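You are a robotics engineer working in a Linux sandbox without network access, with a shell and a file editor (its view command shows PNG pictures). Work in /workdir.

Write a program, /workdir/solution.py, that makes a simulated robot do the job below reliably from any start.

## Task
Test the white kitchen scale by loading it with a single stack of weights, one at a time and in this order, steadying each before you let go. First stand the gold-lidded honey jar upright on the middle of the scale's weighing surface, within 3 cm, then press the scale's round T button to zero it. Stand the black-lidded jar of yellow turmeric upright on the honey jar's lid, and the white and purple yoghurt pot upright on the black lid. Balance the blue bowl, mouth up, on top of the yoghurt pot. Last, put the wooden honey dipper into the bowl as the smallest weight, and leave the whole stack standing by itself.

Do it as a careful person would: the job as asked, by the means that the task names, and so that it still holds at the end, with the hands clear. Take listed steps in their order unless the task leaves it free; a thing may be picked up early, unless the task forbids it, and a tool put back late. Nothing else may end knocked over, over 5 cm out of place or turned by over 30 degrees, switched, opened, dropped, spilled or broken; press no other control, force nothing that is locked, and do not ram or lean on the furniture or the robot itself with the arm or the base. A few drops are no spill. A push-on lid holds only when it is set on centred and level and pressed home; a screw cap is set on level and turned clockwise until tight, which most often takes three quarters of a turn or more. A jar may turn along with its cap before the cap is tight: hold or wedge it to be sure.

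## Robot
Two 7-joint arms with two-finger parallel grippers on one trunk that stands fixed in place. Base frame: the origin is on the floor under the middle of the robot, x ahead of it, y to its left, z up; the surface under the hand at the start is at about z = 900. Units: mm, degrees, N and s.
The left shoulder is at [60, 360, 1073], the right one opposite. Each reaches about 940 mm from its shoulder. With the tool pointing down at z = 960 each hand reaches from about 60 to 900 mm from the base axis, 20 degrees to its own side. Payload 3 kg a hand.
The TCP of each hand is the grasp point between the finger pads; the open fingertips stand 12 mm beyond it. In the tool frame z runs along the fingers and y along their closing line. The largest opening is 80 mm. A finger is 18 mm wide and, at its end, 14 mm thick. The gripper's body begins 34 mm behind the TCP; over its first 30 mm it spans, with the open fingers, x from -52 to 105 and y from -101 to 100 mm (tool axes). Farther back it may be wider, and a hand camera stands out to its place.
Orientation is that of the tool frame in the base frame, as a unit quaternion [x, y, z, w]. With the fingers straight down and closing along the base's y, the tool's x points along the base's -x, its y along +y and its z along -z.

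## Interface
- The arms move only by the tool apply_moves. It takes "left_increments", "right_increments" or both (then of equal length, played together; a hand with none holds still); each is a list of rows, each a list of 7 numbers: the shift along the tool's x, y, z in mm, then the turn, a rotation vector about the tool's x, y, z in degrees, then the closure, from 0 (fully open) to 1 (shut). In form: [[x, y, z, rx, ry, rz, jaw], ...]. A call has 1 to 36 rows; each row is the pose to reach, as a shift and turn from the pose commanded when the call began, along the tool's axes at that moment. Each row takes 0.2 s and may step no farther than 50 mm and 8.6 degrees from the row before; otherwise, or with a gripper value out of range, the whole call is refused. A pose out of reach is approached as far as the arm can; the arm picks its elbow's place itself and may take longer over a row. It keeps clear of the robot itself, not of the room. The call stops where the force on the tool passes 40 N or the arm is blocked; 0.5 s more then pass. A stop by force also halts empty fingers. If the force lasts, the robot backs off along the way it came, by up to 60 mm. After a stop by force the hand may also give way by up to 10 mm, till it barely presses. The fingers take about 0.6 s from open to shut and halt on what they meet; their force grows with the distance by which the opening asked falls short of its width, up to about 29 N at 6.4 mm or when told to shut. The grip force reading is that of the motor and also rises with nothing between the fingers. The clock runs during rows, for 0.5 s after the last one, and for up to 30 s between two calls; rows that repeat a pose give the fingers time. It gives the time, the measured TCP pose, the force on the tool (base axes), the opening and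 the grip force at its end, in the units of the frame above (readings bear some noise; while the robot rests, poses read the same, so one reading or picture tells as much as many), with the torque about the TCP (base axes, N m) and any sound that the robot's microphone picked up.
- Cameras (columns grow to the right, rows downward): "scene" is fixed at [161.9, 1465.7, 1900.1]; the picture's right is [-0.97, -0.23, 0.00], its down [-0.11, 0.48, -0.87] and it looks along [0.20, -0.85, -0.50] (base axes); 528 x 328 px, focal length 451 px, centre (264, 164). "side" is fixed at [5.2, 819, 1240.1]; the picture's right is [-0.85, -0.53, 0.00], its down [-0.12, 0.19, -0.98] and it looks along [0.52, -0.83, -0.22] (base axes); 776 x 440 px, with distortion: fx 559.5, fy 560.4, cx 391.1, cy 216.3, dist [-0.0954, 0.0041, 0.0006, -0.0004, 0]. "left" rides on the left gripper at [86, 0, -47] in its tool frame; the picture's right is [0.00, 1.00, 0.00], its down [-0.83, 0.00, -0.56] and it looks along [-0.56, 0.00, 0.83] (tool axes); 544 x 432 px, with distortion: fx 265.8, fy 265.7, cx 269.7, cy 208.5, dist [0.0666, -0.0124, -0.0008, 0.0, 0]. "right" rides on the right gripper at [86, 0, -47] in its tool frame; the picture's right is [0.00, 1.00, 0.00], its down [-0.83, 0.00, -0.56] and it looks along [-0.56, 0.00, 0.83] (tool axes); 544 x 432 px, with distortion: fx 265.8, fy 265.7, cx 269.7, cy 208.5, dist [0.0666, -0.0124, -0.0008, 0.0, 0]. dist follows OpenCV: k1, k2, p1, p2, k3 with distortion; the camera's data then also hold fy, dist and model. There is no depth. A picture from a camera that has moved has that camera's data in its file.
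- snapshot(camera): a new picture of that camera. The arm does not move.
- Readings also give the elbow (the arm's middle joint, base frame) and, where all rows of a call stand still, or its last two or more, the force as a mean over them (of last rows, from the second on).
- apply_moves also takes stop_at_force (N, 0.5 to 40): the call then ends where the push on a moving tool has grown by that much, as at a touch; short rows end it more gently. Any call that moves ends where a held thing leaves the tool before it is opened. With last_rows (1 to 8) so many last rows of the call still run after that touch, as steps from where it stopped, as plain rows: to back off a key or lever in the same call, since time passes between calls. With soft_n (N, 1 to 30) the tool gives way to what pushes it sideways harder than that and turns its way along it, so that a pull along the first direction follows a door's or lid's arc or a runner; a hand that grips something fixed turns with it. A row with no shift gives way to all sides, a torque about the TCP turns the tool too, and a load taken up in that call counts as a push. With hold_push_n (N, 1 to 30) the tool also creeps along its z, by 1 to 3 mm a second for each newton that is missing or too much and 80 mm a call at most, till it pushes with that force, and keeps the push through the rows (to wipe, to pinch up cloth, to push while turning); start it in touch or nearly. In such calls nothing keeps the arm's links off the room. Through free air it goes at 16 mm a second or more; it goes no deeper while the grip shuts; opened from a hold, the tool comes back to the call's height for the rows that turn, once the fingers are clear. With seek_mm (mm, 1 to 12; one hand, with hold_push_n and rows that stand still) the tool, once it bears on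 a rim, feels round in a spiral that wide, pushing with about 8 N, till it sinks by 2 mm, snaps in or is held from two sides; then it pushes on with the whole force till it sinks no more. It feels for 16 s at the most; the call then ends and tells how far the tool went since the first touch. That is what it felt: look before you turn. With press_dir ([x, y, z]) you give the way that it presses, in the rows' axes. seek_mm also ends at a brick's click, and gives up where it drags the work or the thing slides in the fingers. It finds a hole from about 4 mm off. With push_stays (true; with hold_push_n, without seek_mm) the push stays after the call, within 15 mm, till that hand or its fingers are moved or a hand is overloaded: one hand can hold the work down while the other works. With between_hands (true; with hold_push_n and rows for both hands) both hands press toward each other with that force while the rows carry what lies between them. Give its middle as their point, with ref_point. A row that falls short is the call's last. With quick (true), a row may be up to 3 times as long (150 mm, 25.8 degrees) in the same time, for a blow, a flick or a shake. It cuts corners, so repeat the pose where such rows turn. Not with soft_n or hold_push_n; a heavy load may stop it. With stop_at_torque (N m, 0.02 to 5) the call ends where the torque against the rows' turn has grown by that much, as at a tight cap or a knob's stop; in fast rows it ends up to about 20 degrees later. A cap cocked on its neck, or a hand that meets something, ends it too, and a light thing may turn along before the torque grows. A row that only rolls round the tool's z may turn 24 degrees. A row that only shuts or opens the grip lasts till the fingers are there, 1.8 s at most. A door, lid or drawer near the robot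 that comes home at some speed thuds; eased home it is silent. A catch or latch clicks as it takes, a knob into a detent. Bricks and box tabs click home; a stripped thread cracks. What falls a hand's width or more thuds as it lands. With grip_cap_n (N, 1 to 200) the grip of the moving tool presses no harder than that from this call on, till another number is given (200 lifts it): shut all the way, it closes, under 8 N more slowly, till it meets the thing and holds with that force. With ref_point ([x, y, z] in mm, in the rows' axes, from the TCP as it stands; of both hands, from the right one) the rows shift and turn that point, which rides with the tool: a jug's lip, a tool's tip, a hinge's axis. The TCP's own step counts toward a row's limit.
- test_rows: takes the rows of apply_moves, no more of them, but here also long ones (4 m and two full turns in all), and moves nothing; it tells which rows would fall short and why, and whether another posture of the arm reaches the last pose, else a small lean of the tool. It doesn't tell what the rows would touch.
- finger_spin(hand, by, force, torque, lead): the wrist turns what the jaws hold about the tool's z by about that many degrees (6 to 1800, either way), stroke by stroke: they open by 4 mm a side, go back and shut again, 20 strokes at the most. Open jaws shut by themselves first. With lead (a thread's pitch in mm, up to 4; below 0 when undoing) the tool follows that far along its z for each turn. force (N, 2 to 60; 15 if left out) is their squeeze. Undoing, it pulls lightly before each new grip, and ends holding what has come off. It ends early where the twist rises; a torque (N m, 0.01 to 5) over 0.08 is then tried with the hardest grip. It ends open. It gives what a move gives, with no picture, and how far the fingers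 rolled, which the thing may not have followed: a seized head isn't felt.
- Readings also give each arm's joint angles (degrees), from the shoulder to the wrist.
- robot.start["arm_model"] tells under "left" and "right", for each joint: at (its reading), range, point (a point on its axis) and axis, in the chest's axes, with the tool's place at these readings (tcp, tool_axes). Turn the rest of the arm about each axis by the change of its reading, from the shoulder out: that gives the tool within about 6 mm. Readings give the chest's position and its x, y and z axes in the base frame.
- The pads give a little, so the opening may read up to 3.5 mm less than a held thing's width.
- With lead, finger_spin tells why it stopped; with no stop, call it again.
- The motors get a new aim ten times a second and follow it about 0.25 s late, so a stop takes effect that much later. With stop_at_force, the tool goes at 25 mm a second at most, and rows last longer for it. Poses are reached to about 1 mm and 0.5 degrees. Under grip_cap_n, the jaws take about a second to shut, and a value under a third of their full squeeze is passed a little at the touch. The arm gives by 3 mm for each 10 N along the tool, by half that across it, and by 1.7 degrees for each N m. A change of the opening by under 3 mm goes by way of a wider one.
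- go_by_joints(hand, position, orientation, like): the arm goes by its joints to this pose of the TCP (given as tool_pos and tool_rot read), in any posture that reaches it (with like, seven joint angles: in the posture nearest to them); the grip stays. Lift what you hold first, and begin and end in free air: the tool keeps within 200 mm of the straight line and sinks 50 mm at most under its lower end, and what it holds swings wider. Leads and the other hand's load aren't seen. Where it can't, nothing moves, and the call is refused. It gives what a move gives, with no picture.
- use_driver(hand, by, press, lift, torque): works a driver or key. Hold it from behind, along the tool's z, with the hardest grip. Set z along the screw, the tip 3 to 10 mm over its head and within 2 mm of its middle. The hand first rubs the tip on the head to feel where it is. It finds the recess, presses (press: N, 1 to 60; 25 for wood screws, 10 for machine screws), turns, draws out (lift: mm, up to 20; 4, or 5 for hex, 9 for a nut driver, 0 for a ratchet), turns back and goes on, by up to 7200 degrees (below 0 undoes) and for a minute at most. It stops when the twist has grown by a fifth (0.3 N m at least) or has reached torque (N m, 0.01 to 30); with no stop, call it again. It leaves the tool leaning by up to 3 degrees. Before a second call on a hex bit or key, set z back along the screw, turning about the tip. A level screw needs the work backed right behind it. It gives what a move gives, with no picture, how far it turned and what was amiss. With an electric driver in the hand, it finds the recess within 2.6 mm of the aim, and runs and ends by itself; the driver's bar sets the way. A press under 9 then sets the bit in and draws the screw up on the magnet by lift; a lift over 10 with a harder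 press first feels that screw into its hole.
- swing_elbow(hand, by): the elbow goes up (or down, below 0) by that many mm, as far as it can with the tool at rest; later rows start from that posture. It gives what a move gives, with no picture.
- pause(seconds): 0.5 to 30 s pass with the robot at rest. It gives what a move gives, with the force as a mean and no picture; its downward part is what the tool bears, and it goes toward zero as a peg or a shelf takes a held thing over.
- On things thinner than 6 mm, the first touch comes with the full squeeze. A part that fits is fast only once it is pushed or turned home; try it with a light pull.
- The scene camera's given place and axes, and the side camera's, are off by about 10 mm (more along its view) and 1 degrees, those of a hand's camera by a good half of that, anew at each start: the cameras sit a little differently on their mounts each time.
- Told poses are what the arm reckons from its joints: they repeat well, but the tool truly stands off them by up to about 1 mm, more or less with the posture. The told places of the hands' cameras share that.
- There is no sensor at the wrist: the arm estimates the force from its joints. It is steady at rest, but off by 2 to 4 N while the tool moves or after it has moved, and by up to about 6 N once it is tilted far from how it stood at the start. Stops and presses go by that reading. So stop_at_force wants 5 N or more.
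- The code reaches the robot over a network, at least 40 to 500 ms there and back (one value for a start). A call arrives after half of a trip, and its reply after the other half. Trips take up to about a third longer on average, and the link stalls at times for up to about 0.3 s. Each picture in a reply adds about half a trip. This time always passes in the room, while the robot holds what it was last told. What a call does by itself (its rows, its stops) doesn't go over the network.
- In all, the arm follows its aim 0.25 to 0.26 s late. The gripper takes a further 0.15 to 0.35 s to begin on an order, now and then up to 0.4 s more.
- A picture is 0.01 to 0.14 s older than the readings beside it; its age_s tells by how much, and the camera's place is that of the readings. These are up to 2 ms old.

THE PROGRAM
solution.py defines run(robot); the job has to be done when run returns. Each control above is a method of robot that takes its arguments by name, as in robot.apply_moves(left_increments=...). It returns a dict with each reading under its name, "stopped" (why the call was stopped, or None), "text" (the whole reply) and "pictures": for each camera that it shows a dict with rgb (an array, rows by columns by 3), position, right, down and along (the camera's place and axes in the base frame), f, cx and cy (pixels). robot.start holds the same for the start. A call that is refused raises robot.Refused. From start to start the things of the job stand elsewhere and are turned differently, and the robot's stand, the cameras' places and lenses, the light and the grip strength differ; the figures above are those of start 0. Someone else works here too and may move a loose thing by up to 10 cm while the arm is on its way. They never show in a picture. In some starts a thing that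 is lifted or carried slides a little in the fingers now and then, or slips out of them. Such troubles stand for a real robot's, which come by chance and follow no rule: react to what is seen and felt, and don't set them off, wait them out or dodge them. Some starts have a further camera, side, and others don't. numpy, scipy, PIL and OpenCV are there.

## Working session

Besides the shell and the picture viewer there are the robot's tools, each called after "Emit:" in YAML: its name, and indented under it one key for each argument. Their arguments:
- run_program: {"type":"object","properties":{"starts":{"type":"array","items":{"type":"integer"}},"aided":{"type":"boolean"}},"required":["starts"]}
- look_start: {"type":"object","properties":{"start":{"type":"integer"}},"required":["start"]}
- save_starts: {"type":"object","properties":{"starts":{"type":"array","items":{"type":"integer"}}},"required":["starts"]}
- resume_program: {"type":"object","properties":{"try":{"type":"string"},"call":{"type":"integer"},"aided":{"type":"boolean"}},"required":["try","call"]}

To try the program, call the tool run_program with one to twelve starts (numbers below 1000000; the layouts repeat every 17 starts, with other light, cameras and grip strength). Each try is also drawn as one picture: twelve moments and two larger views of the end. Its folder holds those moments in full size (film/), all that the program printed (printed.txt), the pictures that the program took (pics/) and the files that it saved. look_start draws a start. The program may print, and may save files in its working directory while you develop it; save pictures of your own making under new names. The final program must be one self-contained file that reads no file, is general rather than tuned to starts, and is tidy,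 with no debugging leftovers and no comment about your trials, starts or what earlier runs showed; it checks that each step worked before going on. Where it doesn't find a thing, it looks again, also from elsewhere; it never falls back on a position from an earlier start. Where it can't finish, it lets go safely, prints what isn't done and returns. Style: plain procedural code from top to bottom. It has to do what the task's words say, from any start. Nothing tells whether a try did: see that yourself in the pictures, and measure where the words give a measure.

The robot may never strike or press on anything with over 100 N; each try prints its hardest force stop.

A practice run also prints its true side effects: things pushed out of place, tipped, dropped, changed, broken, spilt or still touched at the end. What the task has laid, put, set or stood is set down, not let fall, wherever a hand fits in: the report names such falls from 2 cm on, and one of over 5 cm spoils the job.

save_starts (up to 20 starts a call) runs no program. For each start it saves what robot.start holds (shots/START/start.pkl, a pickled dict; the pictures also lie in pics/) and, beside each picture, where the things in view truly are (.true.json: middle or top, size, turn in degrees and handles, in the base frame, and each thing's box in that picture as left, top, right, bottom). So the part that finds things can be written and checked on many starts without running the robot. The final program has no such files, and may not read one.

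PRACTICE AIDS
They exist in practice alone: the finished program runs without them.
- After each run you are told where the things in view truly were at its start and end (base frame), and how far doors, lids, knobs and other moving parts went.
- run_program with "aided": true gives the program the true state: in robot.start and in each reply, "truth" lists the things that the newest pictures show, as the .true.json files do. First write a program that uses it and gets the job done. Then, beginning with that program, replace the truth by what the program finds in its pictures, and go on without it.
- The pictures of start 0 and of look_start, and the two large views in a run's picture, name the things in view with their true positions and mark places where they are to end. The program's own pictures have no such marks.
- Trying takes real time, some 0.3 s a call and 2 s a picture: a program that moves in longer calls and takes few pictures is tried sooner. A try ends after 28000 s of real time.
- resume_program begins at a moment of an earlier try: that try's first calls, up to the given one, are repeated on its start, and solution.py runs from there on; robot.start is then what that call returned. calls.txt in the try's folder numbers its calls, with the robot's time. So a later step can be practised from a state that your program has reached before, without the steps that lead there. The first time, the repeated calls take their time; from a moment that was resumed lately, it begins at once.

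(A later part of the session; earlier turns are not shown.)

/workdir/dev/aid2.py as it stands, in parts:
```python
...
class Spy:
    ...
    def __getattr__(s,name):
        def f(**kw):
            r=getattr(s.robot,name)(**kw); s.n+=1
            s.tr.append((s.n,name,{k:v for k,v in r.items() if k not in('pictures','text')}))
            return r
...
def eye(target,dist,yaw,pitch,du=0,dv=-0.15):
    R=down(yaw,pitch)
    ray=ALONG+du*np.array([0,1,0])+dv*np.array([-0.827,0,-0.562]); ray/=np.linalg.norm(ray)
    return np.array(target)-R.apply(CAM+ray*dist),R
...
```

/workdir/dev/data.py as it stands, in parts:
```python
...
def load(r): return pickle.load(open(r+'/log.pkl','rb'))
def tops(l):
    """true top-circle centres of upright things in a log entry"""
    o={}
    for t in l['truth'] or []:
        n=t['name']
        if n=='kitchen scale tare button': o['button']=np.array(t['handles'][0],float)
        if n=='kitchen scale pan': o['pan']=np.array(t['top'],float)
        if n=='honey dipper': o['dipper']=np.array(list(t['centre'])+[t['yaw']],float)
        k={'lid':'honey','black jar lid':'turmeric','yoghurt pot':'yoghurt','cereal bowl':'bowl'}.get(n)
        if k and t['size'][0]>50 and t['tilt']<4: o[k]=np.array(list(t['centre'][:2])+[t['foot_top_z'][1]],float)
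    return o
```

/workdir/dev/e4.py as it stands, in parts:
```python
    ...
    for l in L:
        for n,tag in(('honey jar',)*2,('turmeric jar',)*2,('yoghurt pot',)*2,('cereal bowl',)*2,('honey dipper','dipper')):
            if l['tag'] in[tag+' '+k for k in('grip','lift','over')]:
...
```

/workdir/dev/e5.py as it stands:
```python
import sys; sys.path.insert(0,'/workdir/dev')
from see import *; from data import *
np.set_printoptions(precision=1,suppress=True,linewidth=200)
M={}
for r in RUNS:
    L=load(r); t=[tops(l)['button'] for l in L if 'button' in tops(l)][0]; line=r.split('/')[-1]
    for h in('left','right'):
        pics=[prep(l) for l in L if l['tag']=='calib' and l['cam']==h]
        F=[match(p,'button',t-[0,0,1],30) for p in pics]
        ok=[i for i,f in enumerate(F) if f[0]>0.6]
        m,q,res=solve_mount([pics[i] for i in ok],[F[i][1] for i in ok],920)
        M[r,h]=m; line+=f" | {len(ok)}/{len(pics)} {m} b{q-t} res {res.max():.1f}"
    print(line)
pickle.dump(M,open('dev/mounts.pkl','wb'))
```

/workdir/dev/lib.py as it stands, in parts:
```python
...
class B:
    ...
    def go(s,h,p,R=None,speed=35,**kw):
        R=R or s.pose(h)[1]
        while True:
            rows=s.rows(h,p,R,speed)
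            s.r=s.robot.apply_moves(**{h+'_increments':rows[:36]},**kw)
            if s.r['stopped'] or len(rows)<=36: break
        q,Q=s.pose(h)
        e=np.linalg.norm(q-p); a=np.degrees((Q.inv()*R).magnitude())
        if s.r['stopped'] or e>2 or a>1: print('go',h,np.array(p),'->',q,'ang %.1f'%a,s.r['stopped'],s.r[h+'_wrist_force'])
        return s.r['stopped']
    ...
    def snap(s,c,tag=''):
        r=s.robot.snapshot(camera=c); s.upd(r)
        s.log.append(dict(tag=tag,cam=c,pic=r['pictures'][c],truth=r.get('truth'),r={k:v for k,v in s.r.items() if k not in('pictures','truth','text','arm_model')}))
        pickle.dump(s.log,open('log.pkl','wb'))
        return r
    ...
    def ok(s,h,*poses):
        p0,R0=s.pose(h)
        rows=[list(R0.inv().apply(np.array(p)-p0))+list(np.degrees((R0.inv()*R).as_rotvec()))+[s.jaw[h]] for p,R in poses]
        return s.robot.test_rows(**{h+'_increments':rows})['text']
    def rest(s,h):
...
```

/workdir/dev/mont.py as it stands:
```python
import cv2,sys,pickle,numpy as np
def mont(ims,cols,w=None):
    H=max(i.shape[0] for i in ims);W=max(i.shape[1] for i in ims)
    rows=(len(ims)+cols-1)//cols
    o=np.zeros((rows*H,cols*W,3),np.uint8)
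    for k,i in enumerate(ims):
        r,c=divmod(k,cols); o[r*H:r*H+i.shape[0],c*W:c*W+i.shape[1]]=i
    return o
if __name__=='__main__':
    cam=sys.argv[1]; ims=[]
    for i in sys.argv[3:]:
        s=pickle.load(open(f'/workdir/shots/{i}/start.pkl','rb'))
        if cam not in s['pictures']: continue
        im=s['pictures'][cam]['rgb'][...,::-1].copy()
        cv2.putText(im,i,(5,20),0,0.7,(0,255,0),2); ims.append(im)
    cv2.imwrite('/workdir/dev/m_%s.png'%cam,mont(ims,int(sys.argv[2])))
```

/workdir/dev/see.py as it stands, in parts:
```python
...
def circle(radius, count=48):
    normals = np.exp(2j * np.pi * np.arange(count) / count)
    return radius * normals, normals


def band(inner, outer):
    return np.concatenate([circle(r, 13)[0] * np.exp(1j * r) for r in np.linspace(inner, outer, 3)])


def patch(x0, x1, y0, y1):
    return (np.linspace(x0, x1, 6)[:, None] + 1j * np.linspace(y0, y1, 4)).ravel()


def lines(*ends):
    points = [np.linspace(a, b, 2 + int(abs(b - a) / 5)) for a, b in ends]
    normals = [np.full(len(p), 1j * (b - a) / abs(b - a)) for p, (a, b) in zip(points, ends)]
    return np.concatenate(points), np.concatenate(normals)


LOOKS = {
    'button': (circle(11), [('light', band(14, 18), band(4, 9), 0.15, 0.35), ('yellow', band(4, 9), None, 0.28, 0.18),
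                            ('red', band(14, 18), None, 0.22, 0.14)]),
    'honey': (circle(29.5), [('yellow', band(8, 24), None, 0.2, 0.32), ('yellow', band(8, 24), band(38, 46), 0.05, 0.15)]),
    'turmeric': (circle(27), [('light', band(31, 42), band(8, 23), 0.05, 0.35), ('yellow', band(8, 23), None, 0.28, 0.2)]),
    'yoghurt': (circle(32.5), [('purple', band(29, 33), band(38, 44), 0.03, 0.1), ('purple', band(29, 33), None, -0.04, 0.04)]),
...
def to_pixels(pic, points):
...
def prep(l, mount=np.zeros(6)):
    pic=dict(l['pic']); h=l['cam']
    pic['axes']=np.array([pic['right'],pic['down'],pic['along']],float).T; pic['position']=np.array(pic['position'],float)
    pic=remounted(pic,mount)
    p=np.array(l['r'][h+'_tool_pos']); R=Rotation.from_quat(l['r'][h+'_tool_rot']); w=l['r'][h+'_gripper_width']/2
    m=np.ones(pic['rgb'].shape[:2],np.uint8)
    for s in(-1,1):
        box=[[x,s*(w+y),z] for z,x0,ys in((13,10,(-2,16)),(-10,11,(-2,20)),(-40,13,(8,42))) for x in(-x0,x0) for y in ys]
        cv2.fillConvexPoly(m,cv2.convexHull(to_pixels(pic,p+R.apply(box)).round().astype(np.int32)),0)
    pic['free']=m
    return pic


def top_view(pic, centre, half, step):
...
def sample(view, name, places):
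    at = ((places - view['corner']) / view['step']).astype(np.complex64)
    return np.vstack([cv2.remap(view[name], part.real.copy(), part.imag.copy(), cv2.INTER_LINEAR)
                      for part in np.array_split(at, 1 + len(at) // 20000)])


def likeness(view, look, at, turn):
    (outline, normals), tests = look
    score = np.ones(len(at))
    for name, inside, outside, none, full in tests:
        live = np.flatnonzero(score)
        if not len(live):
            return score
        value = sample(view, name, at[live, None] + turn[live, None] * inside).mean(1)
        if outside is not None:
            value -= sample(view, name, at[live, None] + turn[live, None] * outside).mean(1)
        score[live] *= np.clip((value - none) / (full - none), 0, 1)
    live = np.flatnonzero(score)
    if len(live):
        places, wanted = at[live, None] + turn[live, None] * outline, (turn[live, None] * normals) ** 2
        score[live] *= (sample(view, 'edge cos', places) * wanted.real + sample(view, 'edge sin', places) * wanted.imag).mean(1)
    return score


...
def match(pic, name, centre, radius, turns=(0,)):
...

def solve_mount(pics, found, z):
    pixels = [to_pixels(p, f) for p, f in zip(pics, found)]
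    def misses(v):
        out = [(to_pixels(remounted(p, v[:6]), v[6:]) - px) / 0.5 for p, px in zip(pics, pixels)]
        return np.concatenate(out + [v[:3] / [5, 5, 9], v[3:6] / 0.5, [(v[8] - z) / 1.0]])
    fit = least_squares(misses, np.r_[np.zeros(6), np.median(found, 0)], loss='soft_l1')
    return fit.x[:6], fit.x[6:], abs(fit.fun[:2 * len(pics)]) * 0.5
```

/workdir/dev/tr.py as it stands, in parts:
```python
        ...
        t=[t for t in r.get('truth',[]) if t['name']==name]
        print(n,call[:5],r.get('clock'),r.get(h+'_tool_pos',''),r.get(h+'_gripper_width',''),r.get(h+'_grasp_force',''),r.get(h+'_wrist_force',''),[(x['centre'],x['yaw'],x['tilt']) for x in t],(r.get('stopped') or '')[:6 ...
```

View /workdir/dev/v.png

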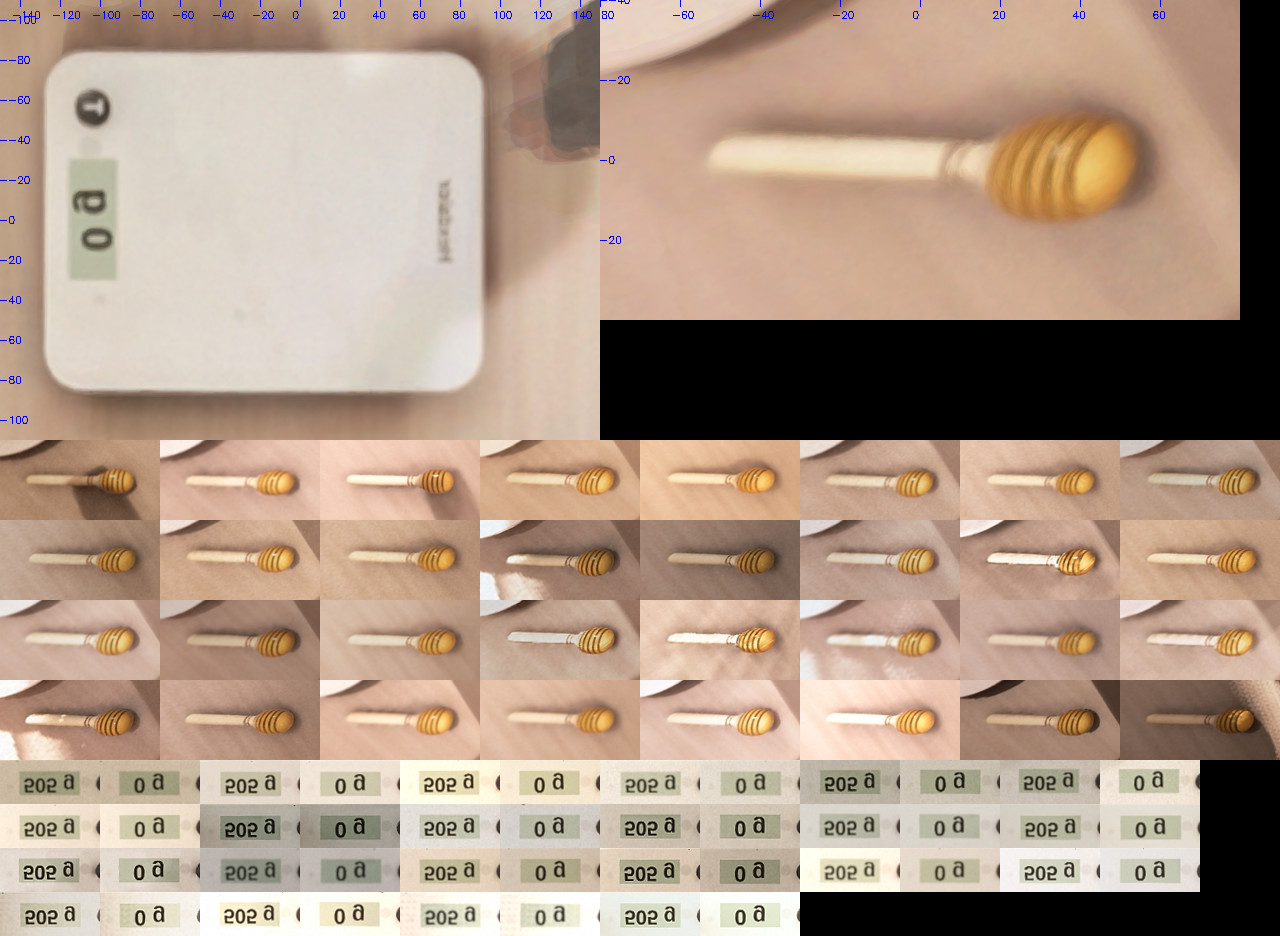

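```bash
cd /workdir; python3 - <<'E'
s=open('dev/see.py').read()
s=s.replace("""(circle(11), [('light', band(14, 18), band(4, 9), 0.15, 0.35), ('yellow', band(4, 9), None, 0.28, 0.18),
                            ('red', band(14, 18), None, 0.22, 0.14)]),""","""(circle(9), [('light', band(12, 16), band(4, 7), 0.1, 0.25), ('yellow', band(4, 7), None, 0.28, 0.18),
                            ('red', band(12, 16), None, 0.22, 0.14)]),
    'scale': (lines((-4 - 30j, 176 - 30j), (-4 + 140j, 176 + 140j), (-24 - 10j, -24 + 120j), (196 - 10j, 196 + 120j),
                    (-12 + 25j, -12 + 85j), (12 + 25j, 12 + 85j), (-10 + 25j, 10 + 25j), (-10 + 85j, 10 + 85j)),
              [('light', patch(18, 30, 30, 80), patch(-7, 7, 38, 72), 0.0, 0.08)]),
    'dipper': (lines((-86 + 5j, -26 + 5j), (-86 - 5j, -26 - 5j), (-15 + 8j, -6 + 12j), (-6 + 12j, 6 + 12j), (6 + 12j, 15 + 7j), (17 + 4j, 17 - 4j),
                     (-15 - 8j, -6 - 12j), (-6 - 12j, 6 - 12j), (6 - 12j, 15 - 7j)),
               [('yellow', patch(-10, 10, -6, 6), band(24, 30), 0.06, 0.15), ('yellow', patch(-10, 10, -6, 6), patch(-80, -35, -2, 2), 0.03, 0.1),
                ('light', patch(-80, -35, -2, 2), np.r_[patch(-80, -35, 8, 12), patch(-80, -35, -12, -8)], -0.15, -0.03)]),""")
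open('dev/see.py','w').write(s)
E
python3 dev/e5.py | awk '{print $1, $NF}' | tr '\n' ' '; cat > dev/e8.py <<'E'
import sys; sys.path.insert(0,'/workdir/dev')
from see import *; from data import *
from multiprocessing import Pool
from collections import defaultdict
cv2.setNumThreads(1)
np.set_printoptions(precision=1,suppress=True,linewidth=200)
M=pickle.load(open('dev/mounts.pkl','rb'))
def one(r):
    out=[]; L=load(r); tb=[tops(l)['button'] for l in L if 'button' in tops(l)][0]
    for i,l in enumerate(L):
        T=tops(l); tag=l['tag']; p=prep(l,M[r,l['cam']])
        if tag=='survey':
            s,q,_=match(prep(l),'button',[450,0,920],400); out.append((r,i,tag,'button',s,q-tb,True,0))
        if tag in('survey','display') or (tag=='calib' and L[i-1]['cam']!=l['cam']):
            s,q,a=match(p,'scale',tb-[0,0,3],2,range(0,360,2)); out.append((r,i,tag,'scale',s,q-tb,True,a))
        if tag in('survey','survey2','dipper far','dipper look','dipper near','dipper moved','final','dipper placed'):
            if 'dipper' in T:
                d=T['dipper']; t=d[:3]+36*np.array([np.cos(np.radians(d[3])),np.sin(np.radians(d[3])),0])+[0,0,2]
                vis=sample(top_view(p,t,120,2),'seen',complex(*t[:2])+np.exp(1j*np.radians(d[3]))*LOOKS['dipper'][0][0][None]).mean()>.9
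            else: t=np.array([999,999,910.]); vis=False; d=[0]*4
            c=[650,p['position'][1]*.7,910] if t[2]<1000 else t
            s,q,a=match(p,'dipper',c,420 if t[2]<1000 else 70,range(0,360,6)); out.append((r,i,tag,'dipper',s,q-t,vis,(a-d[3]+180)%360-180))
    return out
if __name__=='__main__':
    o=sum(Pool(2).map(one,RUNS),[]); G=defaultdict(list)
    for x in o: G[x[2],x[3]].append(x)
    nm=lambda x:x[0].split('start')[1]+':%d'%x[1]
    for g,xs in G.items():
        good=[x for x in xs if np.linalg.norm(x[5][:2])<(30 if 'surv' in g[0] else 12) and abs(x[7])<15]; bad=[x for x in xs if not any(x is y for y in good)]
        gv=[x for x in good if x[6]]; e=np.array([[*x[5][:2],x[7]] for x in gv]) if gv else np.zeros((1,3))
        print(g,len(gv),'low',[(nm(x),round(x[4],2)) for x in sorted(gv,key=lambda x:x[4])[:3]],'mean',e.mean(0),'sd',e.std(0),'max %.1f'%np.linalg.norm(e[:,:2],axis=1).max(),
          'FALSE',[(nm(x),round(x[4],2),'vis'*int(x[6])) for x in sorted(bad,key=lambda x:-x[4]-x[6])[:4]])
E
time python3 dev/e8.py | sed 's/np.float64//g; s/[()]//g'| tr -d "'"
```

```text
005_start0 0.3 005_start15 0.4 006_start1 0.2 006_start10 0.2 006_start11 0.2 006_start12 0.1 006_start2 0.2 006_start3 0.1 006_start4 0.1 006_start5 0.1 006_start6 0.1 006_start7 0.3 006_start8 0.2 006_start9 0.2 012_start100 1.4 012_start113 0.2 012_start116 0.7 012_start118 0.8 012_start120 0.6 012_start123 0.4 012_start130 0.3 012_start139 0.4 
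Still running in the background as job /tmp/bash_jobs.1000/22e199a5ad76 (pid 2746).
```

```bash
kill -- -$(cat /tmp/bash_jobs.1000/22e199a5ad76/pid); cd /workdir; python3 - <<'E'
s=open('dev/see.py').read()
a=s.index('def likeness'); b=s.index('def solve_mount')
s=s[:a]+'''def colour_fit(view, tests, at, turn):
    fit = np.ones(len(at))
    for name, inside, outside, none, full in tests:
        live = np.flatnonzero(fit)
        if len(live):
            value = sample(view, name, at[live, None] + turn[live, None] * inside).mean(1)
            if outside is not None:
                value -= sample(view, name, at[live, None] + turn[live, None] * outside).mean(1)
            fit[live] *= np.clip((value - none) / (full - none), 0, 1)
    return fit


def outline_fit(view, outline, at, turn):
    places, wanted = at[:, None] + turn[:, None] * outline[0], (turn[:, None] * outline[1]) ** 2
    return (sample(view, 'edge cos', places) * wanted.real + sample(view, 'edge sin', places) * wanted.imag).mean(1)


def grid(centre, radius, step):
    span = step * np.arange(-int(radius / step), int(radius / step) + 1)
    at = (span[:, None] + 1j * span).ravel()
    return complex(*centre[:2]) + at[abs(at) <= radius]


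def pairs(at, degrees):
    return np.repeat(at, len(degrees)), np.tile(np.exp(1j * np.radians(degrees)), len(at))


def match(pic, name, centre, radius, turns=(0,)):
    outline, tests = LOOKS[name]; size = abs(outline[0]).max() + 25
    centre=np.array(centre,float)
    view = top_view(pic, centre, radius + size, 2)
    at = grid(centre, radius, 2)
    at = at[colour_fit(view, tests[:1], *pairs(at, [0])) > 0.4]
    at, turn = pairs(at, turns)
    score = colour_fit(view, tests, at, turn)
    at, turn, score = at[score > 0.4], turn[score > 0.4], score[score > 0.4]
    if not len(at): return 0, centre+999, 0
    score *= outline_fit(view, outline, at, turn)
    best = score.argmax(); coarse = score[best]
    centre = np.array([at[best].real, at[best].imag, centre[2]])
    at, turn = pairs(grid(centre, 5, 0.5), np.angle(turn[best], deg=True) + (np.arange(-6, 6.1, 1) if len(turns) > 1 else np.zeros(1)))
    score = outline_fit(top_view(pic, centre, size, 1), outline, at, turn)
    weight = np.maximum(score - 0.85 * score.max(), 0) + 1e-12
    at = np.average(at, weights=weight)
    return coarse, np.array([at.real, at.imag, centre[2]]), np.angle(np.average(turn, weights=weight), deg=True)


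'''+s[b:]
s=s.replace("[('light', patch(18, 30, 30, 80)","[('light', band(12, 16), band(4, 7), 0.0, 0.1), ('light', patch(18, 30, 30, 80)")
s=s.replace("[('yellow', patch(-10, 10, -6, 6), band(24, 30), 0.06, 0.15)","[('yellow', band(3, 9), band(24, 30), 0.06, 0.15)")
open('dev/see.py','w').write(s)
E
sed -i "s/match(p,'scale',tb-\[0,0,3\],2,/match(p,'scale',tb-[0,0,3],4,/" dev/e8.py; time timeout 550 python3 dev/e8.py | sed 's/np.float64//g; s/[()]//g'| tr -d "'"
```

```text
survey, button 44 low [120:1, 0.58, 130:1, 0.87, 8:0, 0.88] mean [-0.1  1.2  0. ] sd [5.8 7.6 0. ] max 23.0 FALSE []
survey, scale 44 low [15:1, 0.66, 7:1, 0.69, 100:0, 0.7] mean [-0.4  0.6 -0. ] sd [0.9 1.1 0.3] max 3.6 FALSE []
survey, dipper 14 low [5:1, 0.77, 116:1, 0.78, 9:1, 0.79] mean [-1.5 -1.5  1.3] sd [1.6 1.1 0.2] max 6.1 FALSE [7:0, 0.68, , 116:0, 0.67, , 4:0, 0.66, , 1:0, 0.64, ]
survey2, dipper 19 low [100:3, 0.8, 8:3, 0.85, 120:3, 0.85] mean [-1.3 -1.4  1.1] sd [1.6 1.2 0.3] max 5.8 FALSE [6:2, 0.86, vis, 0:2, 0.85, vis, 123:2, 0.84, vis, 4:2, 0.8, vis]
calib, scale 44 low [120:12, 0.77, 120:4, 0.82, 4:9, 0.82] mean [-0.1  0.4  0. ] sd [0.7 0.8 0.3] max 2.4 FALSE []
display, scale 44 low [120:29, 0.7, 8:23, 0.7, 130:28, 0.7] mean [-0.3  0.1 -0.1] sd [0.7 0.6 0.1] max 2.2 FALSE []
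dipper far, dipper 27 low [4:48, 0.79, 130:54, 0.79, 100:54, 0.81] mean [-1.3 -1.3  1.1] sd [1.4 1.3 0.3] max 4.9 FALSE [116:62, 0.74, , 7:48, 0.61, ]
dipper look, dipper 40 low [0:51, 0.79, 120:61, 0.81, 100:64, 0.83] mean [-1.  -2.1  1.9] sd [1.1 1.  0.4] max 4.6 FALSE []
dipper near, dipper 40 low [120:62, 0.71, 100:69, 0.77, 100:65, 0.78] mean [ 0.  -0.6  1.1] sd [2.  1.2 0.8] max 4.1 FALSE []
dipper placed, dipper 20 low [130:67, 0.51, 120:67, 0.57, 1:60, 0.64] mean [-2.3 -2.5 -0.5] sd [1.5 1.2 0.5] max 7.9 FALSE []
final, dipper 20 low [130:68, 0.56, 1:61, 0.7, 139:68, 0.71] mean [-1.9 -2.4 -0.2] sd [1.2 1.2 0.4] max 7.6 FALSE []
dipper moved, dipper 16 low [120:60, 0.79, 116:68, 0.84, 118:60, 0.84] mean [-1.5 -1.6  0.7] sd [0.9 1.1 0.4] max 4.5 FALSE []
real	0m53.964s
user	1m24.402s
sys	0m15.892s
```

```bash
cd /workdir; cat > dev/e9.py <<'E'
import sys; sys.path.insert(0,'/workdir/dev')
from see import *; from data import *
from mont import mont
M=pickle.load(open('dev/mounts.pkl','rb')); ims=[]
for a in sys.argv[1:]:
    n,i=a.split(':'); r=[r for r in RUNS if r.endswith('start'+n)][0]; l=load(r)[int(i)]; p=prep(l,M[r,l['cam']])
    s,q,t=match(p,'dipper',[650,p['position'][1]*.7,910],420,range(0,360,6)); print(a,round(s,2),q.round(),round(t),tops(l).get('dipper'))
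    o=complex(*q[:2])+np.exp(1j*np.radians(t))*LOOKS['dipper'][0][0]; px=to_pixels(p,np.c_[o.real,o.imag,np.full(len(o),910)])
    c=px.mean(0); im=cv2.resize(cv2.getRectSubPix(p['rgb'][...,::-1].copy(),(120,120),tuple(c)),None,fx=2.5,fy=2.5,interpolation=cv2.INTER_CUBIC)
    for u in px: cv2.circle(im,tuple(((u-c+60)*2.5).astype(int)),1,(255,0,0),-1)
    ims.append(im)
cv2.imwrite('dev/v.png',mont(ims,6))
E
python3 dev/e9.py 6:2 0:2 7:0 116:0 116:62 7:48
```

```text
6:2 0.86 [700.  21. 910.] 114 [ 777. -148.  908. -132.]
0:2 0.85 [701.  21. 910.] 113 [ 777. -148.  908. -132.]
7:0 0.68 [801. 149. 910.] 142 [ 827.  -48.  908. -132.]
116:0 0.67 [804.  96. 910.] 138 [ 827.  -98.  908. -132.]
116:62 0.74 [804. 120. 910.] -129 [ 827.  -98.  908. -132.]
7:48 0.61 [762. 147. 910.] -141 [ 827.  -48.  908. -132.]
```

View /workdir/dev/v.png

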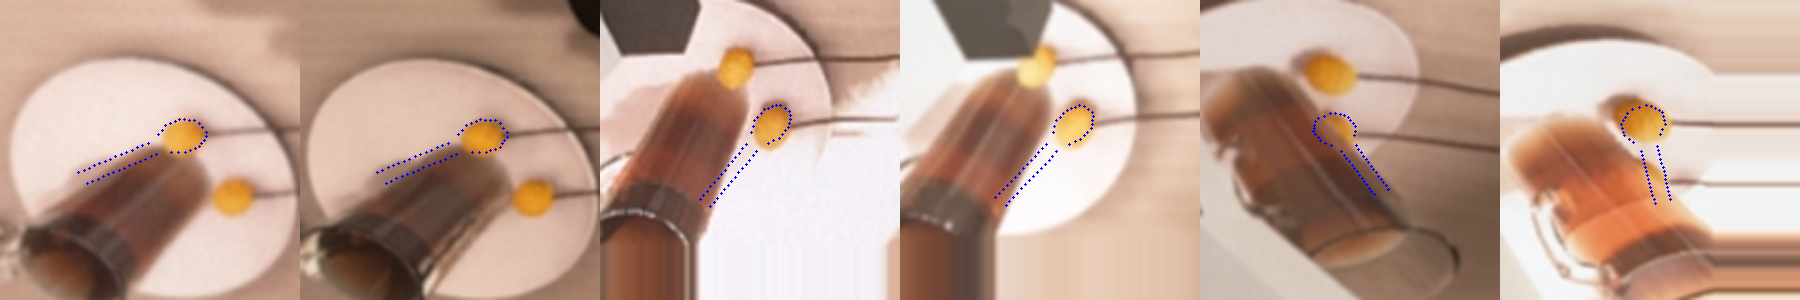

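```bash
cd /workdir; cat > dev/e10.py <<'E'
import sys; sys.path.insert(0,'/workdir/dev')
from see import *; from data import *
from multiprocessing import Pool
from collections import defaultdict
cv2.setNumThreads(1)
np.set_printoptions(precision=2,suppress=True,linewidth=200)
M=pickle.load(open('dev/mounts.pkl','rb'))
def feats(p,q,a):
    v=top_view(p,q,120,2); at=complex(*q[:2]); t=np.exp(1j*np.radians(a)); m=lambda n,s: sample(v,n,at+t*s[None]).mean()
    H=patch(-80,-35,-2,2); A=patch(-80,-35,8,12); B=patch(-80,-35,-12,-8)
    v1=top_view(p,q,40,1); rid=outline_fit(v1,lines((-12-6j,-12+6j),(-8-7j,-8+7j),(-4-7j,-4+7j),(-7j,7j),(4-7j,4+7j)),np.array([at]),np.array([t]))[0]
    return [m('light',H)-max(m('light',A),m('light',B)), min(m('red',A),m('red',B))-m('red',H), m('yellow',H)-max(m('yellow',A),m('yellow',B)), rid, m('yellow',band(3,9))-m('yellow',band(24,30)), m('yellow',band(3,9))-m('yellow',H)]
def one(r):
    out=[]; L=load(r); pan=[tops(l)['pan'] for l in L if 'pan' in tops(l)][0]
    for i,l in enumerate(L):
        T=tops(l); tag=l['tag']; p=prep(l,M[r,l['cam']])
        if tag in('survey','survey2','dipper far','dipper look','dipper near','dipper moved','final'):
            if 'dipper' in T:
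                d=T['dipper']; t=d[:3]+37*np.array([np.cos(np.radians(d[3])),np.sin(np.radians(d[3])),0])+[0,0,2]
                s,q,a=match(p,'dipper',t,12,range(0,360,6))
                if s>0.5: out.append((tag,[s]+feats(p,q,a)))
            if tag!='final':
                s,q,a=match(p,'dipper',[pan[0]+280,pan[1]+110,910],80,range(0,360,6))
                if s>0.5: out.append(('FALSE',[s]+feats(p,q,a)))
    return out
if __name__=='__main__':
    G=defaultdict(list)
    for k,f in sum(Pool(2).map(one,RUNS),[]): G[k].append(f)
    print('score light red yellow ridges head head-handle')
    for k,f in G.items(): print(k.ljust(13),len(f),*np.percentile(f,[0,50,100] if k!='FALSE' else [50,90,100],axis=0))
E
python3 dev/e10.py
```

```text
score light red yellow ridges head head-handle
survey        19 [ 0.53  0.01 -0.   -0.07 -0.37  0.14  0.13] [ 0.84  0.18  0.08 -0.01 -0.26  0.22  0.21] [ 0.88  0.29  0.15  0.04 -0.11  0.24  0.29]
FALSE         122 [ 0.63 -0.22 -0.09 -0.03 -0.34  0.24  0.21] [0.71 0.05 0.07 0.03 0.1  0.36 0.34] [0.81 0.24 0.12 0.17 0.41 0.42 0.4 ]
survey2       32 [ 0.5  -0.21 -0.06 -0.07 -0.57  0.17  0.14] [ 0.85  0.21  0.08 -0.01 -0.3   0.21  0.21] [0.89 0.33 0.17 0.04 0.13 0.24 0.27]
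dipper far    29 [ 0.53  0.1   0.01 -0.09 -0.51  0.15  0.13] [ 0.85  0.23  0.1  -0.01 -0.35  0.21  0.22] [ 0.88  0.51  0.14  0.04 -0.16  0.24  0.31]
dipper look   40 [ 0.8   0.11 -0.01 -0.08 -0.22  0.18  0.15] [ 0.86  0.24  0.1  -0.01  0.18  0.22  0.23] [0.88 0.43 0.15 0.06 0.47 0.26 0.32]
dipper near   40 [ 0.7   0.12  0.   -0.08 -0.16  0.17  0.14] [ 0.83  0.22  0.09 -0.    0.15  0.22  0.23] [0.86 0.4  0.14 0.06 0.64 0.25 0.3 ]
final         20 [ 0.56 -0.02 -0.09 -0.02  0.14  0.15  0.07] [ 0.78  0.06 -0.02  0.05  0.49  0.21  0.17] [0.84 0.16 0.02 0.07 0.73 0.25 0.26]
dipper moved  16 [ 0.79  0.17  0.01 -0.05 -0.27  0.19  0.16] [0.86 0.26 0.09 0.   0.29 0.23 0.23] [0.88 0.36 0.14 0.06 0.43 0.26 0.29]
```

```bash
cd /workdir; cat > dev/main.py <<'E'
"""Loads the kitchen scale with one stack: honey jar, (zero), turmeric jar, yoghurt pot, bowl, honey dipper.

Things are found in the hand cameras' pictures by outline and colour. Units are mm, degrees and N.
A pose is [x, y, z, yaw, pitch, roll] of the TCP in the base frame; with all angles 0 the fingers point
down and the hand camera is on the robot's side. Points in a level plane are complex numbers, x + iy.
"""
from types import SimpleNamespace

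import cv2
import numpy as np
from scipy.optimize import least_squares
from scipy.spatial.transform import Rotation

TABLE = 900.0
PAN = TABLE + 18            # height of the weighing surface
CRUISE = TABLE + 170        # the TCP travels no lower than this
SIDE = {'left': 1, 'right': -1}
CAMERA = np.array([86.0, 0.0, -47.0])
POINT_DOWN = Rotation.from_quat([0, 1, 0, 0])
UP = np.array([0, 0, 1.0, 0, 0, 0])

# depth: of the grip under the top; width: what the fingers then span; leeway: allowed distance from its goal
THINGS = {
    'honey jar': SimpleNamespace(height=99, radius=35, depth=10, width=59, leeway=18),
    'turmeric jar': SimpleNamespace(height=89.5, radius=32, depth=10, width=53, leeway=8),
    'yoghurt pot': SimpleNamespace(height=67.5, radius=34, depth=15, width=63, leeway=7),
    'bowl': SimpleNamespace(height=68, radius=75, depth=19, width=11, leeway=12),
    'dipper': SimpleNamespace(height=11, radius=20),
}
STACK = ['honey jar', 'turmeric jar', 'yoghurt pot', 'bowl']
BUTTON_TO_PAN = 104 + 55j   # in the scale's own axes
BUTTON_TO_DISPLAY = 55j
TRIES = 8


# ---------------------------------------------------------------- what the things look like from above

def circle(radius, count=48):
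    """An outline: points and their normals."""
    normals = np.exp(2j * np.pi * np.arange(count) / count)
    return radius * normals, normals


def lines(*ends):
    """An outline of straight pieces."""
    points = [np.linspace(a, b, 2 + int(abs(b - a) / 5)) for a, b in ends]
    normals = [np.full(len(p), 1j * (b - a) / abs(b - a)) for p, (a, b) in zip(points, ends)]
    return np.concatenate(points), np.concatenate(normals)


def mirrored(*ends):
    """An outline of straight pieces and their mirror images across the x axis."""
    return lines(*ends, *np.conj(ends))


def band(inner, outer):
    return np.concatenate([circle(r, 13)[0] * np.exp(1j * r) for r in np.linspace(inner, outer, 3)])


def patch(x0, x1, y0, y1):
    return (np.linspace(x0, x1, 6)[:, None] + 1j * np.linspace(y0, y1, 4)).ravel()


# A look is an outline, the step in which its turn is sought (0 if round), and colour tests.
# A test is: a map, an area, an area whose mean is taken off, the value that fails, the value that passes.
# The first test must not depend on the turn.
DIPPER_OUTLINE = mirrored((-86 + 5j, -26 + 5j), (-15 + 8j, -6 + 12j), (-6 + 12j, 6 + 12j), (6 + 12j, 15 + 7j))
DIPPER_HEAD = ('yellow', band(3, 9), band(24, 30), 0.06, 0.14)
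DIPPER_HANDLE = patch(-80, -35, -2, 2)
LOOKS = {
    'button': (circle(9), 0, [
        ('light', band(12, 16), band(4, 7), 0.1, 0.25),
        ('yellow', band(4, 7), None, 0.28, 0.18),
        ('red', band(12, 16), None, 0.22, 0.14)]),
    'scale': (lines((-4 - 30j, 176 - 30j), (-4 + 140j, 176 + 140j), (-24 - 10j, -24 + 120j), (196 - 10j, 196 + 120j),
                    (-12 + 25j, -12 + 85j), (12 + 25j, 12 + 85j), (-10 + 25j, 10 + 25j), (-10 + 85j, 10 + 85j)), 2, [
        ('light', band(12, 16), band(4, 7), 0.0, 0.1),
        ('light', patch(18, 30, 30, 80), patch(-7, 7, 38, 72), 0.0, 0.08)]),
    'honey jar': (circle(29.5), 0, [
        ('yellow', band(8, 24), None, 0.2, 0.32),
        ('yellow', band(8, 24), band(38, 46), 0.05, 0.15)]),
    'turmeric jar': (circle(27), 0, [
        ('light', band(31, 42), band(8, 23), 0.05, 0.35),
        ('yellow', band(8, 23), None, 0.28, 0.2)]),
    'yoghurt pot': (circle(32.5), 0, [
        ('purple', band(29, 33), band(38, 44), 0.03, 0.1),
        ('purple', band(29, 33), None, -0.04, 0.04)]),
    'bowl': (circle(74, 96), 0, [
        ('red', band(20, 60), None, 0.22, 0.15),
        ('yellow', band(20, 60), None, 0.3, 0.2)]),
    'dipper': (DIPPER_OUTLINE, 6, [
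        DIPPER_HEAD,
        ('yellow', band(3, 9), DIPPER_HANDLE, 0.03, 0.1),
        ('light', DIPPER_HANDLE, patch(-80, -35, 8, 12), -0.02, 0.08),
        ('light', DIPPER_HANDLE, patch(-80, -35, -12, -8), -0.02, 0.08)]),
    'dipper in bowl': (DIPPER_OUTLINE, 6, [DIPPER_HEAD]),
}


# ---------------------------------------------------------------- finding a look in a picture

def flat(point):
    return complex(point[0], point[1])


def point_at(xy, z):
    return np.array([xy.real, xy.imag, z])


def towards(degrees):
    return np.exp(1j * np.radians(degrees))


def to_pixels(pic, points):
    x, y, depth = np.moveaxis((points - pic['position']) @ pic['axes'], -1, 0)
    x, y = x / np.maximum(depth, 1e-3), y / np.maximum(depth, 1e-3)
    r2 = np.minimum(x * x + y * y, 4.0)
    k1, k2, p1, p2, k3 = pic.get('dist', np.zeros(5))
    gain = 1 + r2 * (k1 + r2 * (k2 + r2 * k3))
    u = x * gain + 2 * p1 * x * y + p2 * (r2 + 2 * x * x)
    v = y * gain + 2 * p2 * x * y + p1 * (r2 + 2 * y * y)
    return np.stack([pic['f'] * u + pic['cx'], pic.get('fy', pic['f']) * v + pic['cy']], -1)


def remounted(pic, mount):
    """The picture with its camera shifted and turned, in its own axes, by the six numbers of mount."""
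    return dict(pic, position=pic['position'] + pic['axes'] @ mount[:3],
                axes=pic['axes'] @ Rotation.from_rotvec(np.radians(mount[3:])).as_matrix())


def top_view(pic, centre, half, step):
    """Maps of colour and edge direction on the level plane through centre."""
    span = np.arange(-half, half + step, step)
    points = np.stack(np.broadcast_arrays(centre[0] + span[None, :], centre[1] + span[:, None], centre[2]), -1)
    pixels = to_pixels(pic, points).astype(np.float32)
    blur = max(0.6, 0.5 * step * pic['f'] / np.linalg.norm(centre - pic['position']))
    rgb = cv2.GaussianBlur(pic['rgb'].astype(np.float32), (0, 0), blur)
    rgb = cv2.remap(rgb, pixels, None, cv2.INTER_LINEAR, borderMode=cv2.BORDER_REPLICATE)
    (r, g, b), full = cv2.split(rgb), rgb.max(2) + 12
    view = {'corner': flat(points[0, 0]), 'step': step, 'light': np.log(rgb.mean(2) + 12),
            'yellow': (np.minimum(r, g) - b) / full, 'purple': (b - g) / full, 'red': (r - g) / full}
    edge, strength = 0, 0.015 ** 2
    for name, weight in (('light', 1), ('yellow', 2), ('red', 2)):
        smooth = weight / 8 * cv2.GaussianBlur(view[name], (0, 0), 0.8)
        slope = cv2.Sobel(smooth, -1, 1, 0) + 1j * cv2.Sobel(smooth, -1, 0, 1)
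        edge, strength = edge + slope ** 2, strength + abs(slope) ** 2
    edge = edge / strength * cv2.remap(pic['clear'], pixels, None, cv2.INTER_NEAREST)
    view['edge cos'], view['edge sin'] = edge.real.astype(np.float32), edge.imag.astype(np.float32)
    return view


def sample(view, name, places):
    """One of the view's maps at a two-dimensional array of places."""
    at = ((places - view['corner']) / view['step']).astype(np.complex64)
    return np.vstack([cv2.remap(view[name], part.real.copy(), part.imag.copy(), cv2.INTER_LINEAR)
                      for part in np.array_split(at, 1 + len(at) // 20000)])


def colour_fit(view, tests, at, turn):
    fit = np.ones(len(at))
    for name, area, less, fails, passes in tests:
        live = np.flatnonzero(fit)
        if len(live):
            value = sample(view, name, at[live, None] + turn[live, None] * area).mean(1)
            if less is not None:
                value -= sample(view, name, at[live, None] + turn[live, None] * less).mean(1)
            fit[live] *= np.clip((value - fails) / (passes - fails), 0, 1)
    return fit


def outline_fit(view, outline, at, turn):
    places, wanted = at[:, None] + turn[:, None] * outline[0], (turn[:, None] * outline[1]) ** 2
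    return (sample(view, 'edge cos', places) * wanted.real + sample(view, 'edge sin', places) * wanted.imag).mean(1)


def grid(centre, radius, step):
    span = step * np.arange(-int(radius / step), int(radius / step) + 1)
    offsets = (span[:, None] + 1j * span).ravel()
    return centre + offsets[abs(offsets) <= radius]


def pairs(at, degrees):
    return np.repeat(at, len(degrees)), np.tile(towards(degrees), len(at))


def match(pic, look, centre, radius, skip=()):
    """The best fit of a look within radius of centre, at its height: score (up to 1), point and heading."""
    outline, turn_step, tests = LOOKS[look]
    size = abs(outline[0]).max() + 25
    view = top_view(pic, centre, radius + size, 2)
    at = grid(flat(centre), radius, 2)
    for place in skip:
        at = at[abs(at - place) > 25]
    at = at[colour_fit(view, tests[:1], *pairs(at, [0])) > 0.4]
    at, turn = pairs(at, np.arange(0, 360, turn_step or 360))
    colour = colour_fit(view, tests, at, turn)
    at, turn, colour = at[colour > 0.4], turn[colour > 0.4], colour[colour > 0.4]
    if not len(at):
        return SimpleNamespace(look=look, score=0.0, point=centre, heading=0.0)
    scores = colour * outline_fit(view, outline, at, turn)
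    best = scores.argmax()
    view = top_view(pic, point_at(at[best], centre[2]), size, 1)
    at, turn = pairs(grid(at[best], 5, 0.5), np.angle(turn[best], deg=True) + np.arange(-turn_step, turn_step + 1))
    fine = outline_fit(view, outline, at, turn)
    weights = np.maximum(fine - 0.85 * fine.max(), 0) + 1e-12
    return SimpleNamespace(look=look, score=scores[best], point=point_at(np.average(at, weights=weights), centre[2]),
                           heading=np.angle(np.average(turn, weights=weights), deg=True))


# ---------------------------------------------------------------- moving

def shoulder(hand):
    return 60 + 360j * SIDE[hand]


def bearing(hand, point):
    return np.angle(flat(point) - shoulder(hand), deg=True)


def make_pose(hand, point, yaw, pitch=0, roll=0):
    """A pose, with its yaw wound to suit the range of the wrist."""
    middle = bearing(hand, point) - 45 * SIDE[hand]
    return np.array([*point, middle + (yaw - middle + 180) % 360 - 180, pitch, roll])


def turn_of(pose):
    return Rotation.from_euler('ZYX', pose[3:], degrees=True) * POINT_DOWN


def backed(pose, distance):
    """The pose drawn back along the fingers."""
    return np.r_[pose[:3] - turn_of(pose).apply([0, 0, distance]), pose[3:]]


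def pose_now(job, hand):
    turn = Rotation.from_quat(job.now[hand + '_tool_rot']) * POINT_DOWN.inv()
    return make_pose(hand, job.now[hand + '_tool_pos'], *turn.as_euler('ZYX', degrees=True))


def rows_for(job, hand, poses):
    now = pose_now(job, hand)
    back = turn_of(now).inv()
    rows = [[*back.apply(pose[:3] - now[:3]), *np.degrees((back * turn_of(pose)).as_rotvec()), job.jaw[hand]]
            for pose in poses]
    return {hand + '_increments': np.array(rows, float).tolist()}


def rows_needed(change, speed):
    return 1.25 * max(np.linalg.norm(change[:3]), 5 * np.linalg.norm(change[3:])) / speed


def glide(job, hand, goal, speed=35, slack=5, **options):
    """Moves straight to goal, easing in and out, at speed mm a row. Tells whether it came within slack."""
    start = pose_now(job, hand)
    pieces = 1 + int(rows_needed(goal - start, speed) / 26)
    for end in np.linspace(start, goal, pieces + 1)[1:]:
        begin = pose_now(job, hand)
        time = np.linspace(0, 1, 3 + min(34, int(rows_needed(end - begin, speed))))
        pace = np.minimum(0.2, np.minimum(time[1:], 1 - time[:-1]))
        path = begin + np.outer(np.cumsum(pace) / pace.sum(), end - begin)
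        job.now = job.robot.apply_moves(**rows_for(job, hand, path), **options)
        miss = end - pose_now(job, hand)
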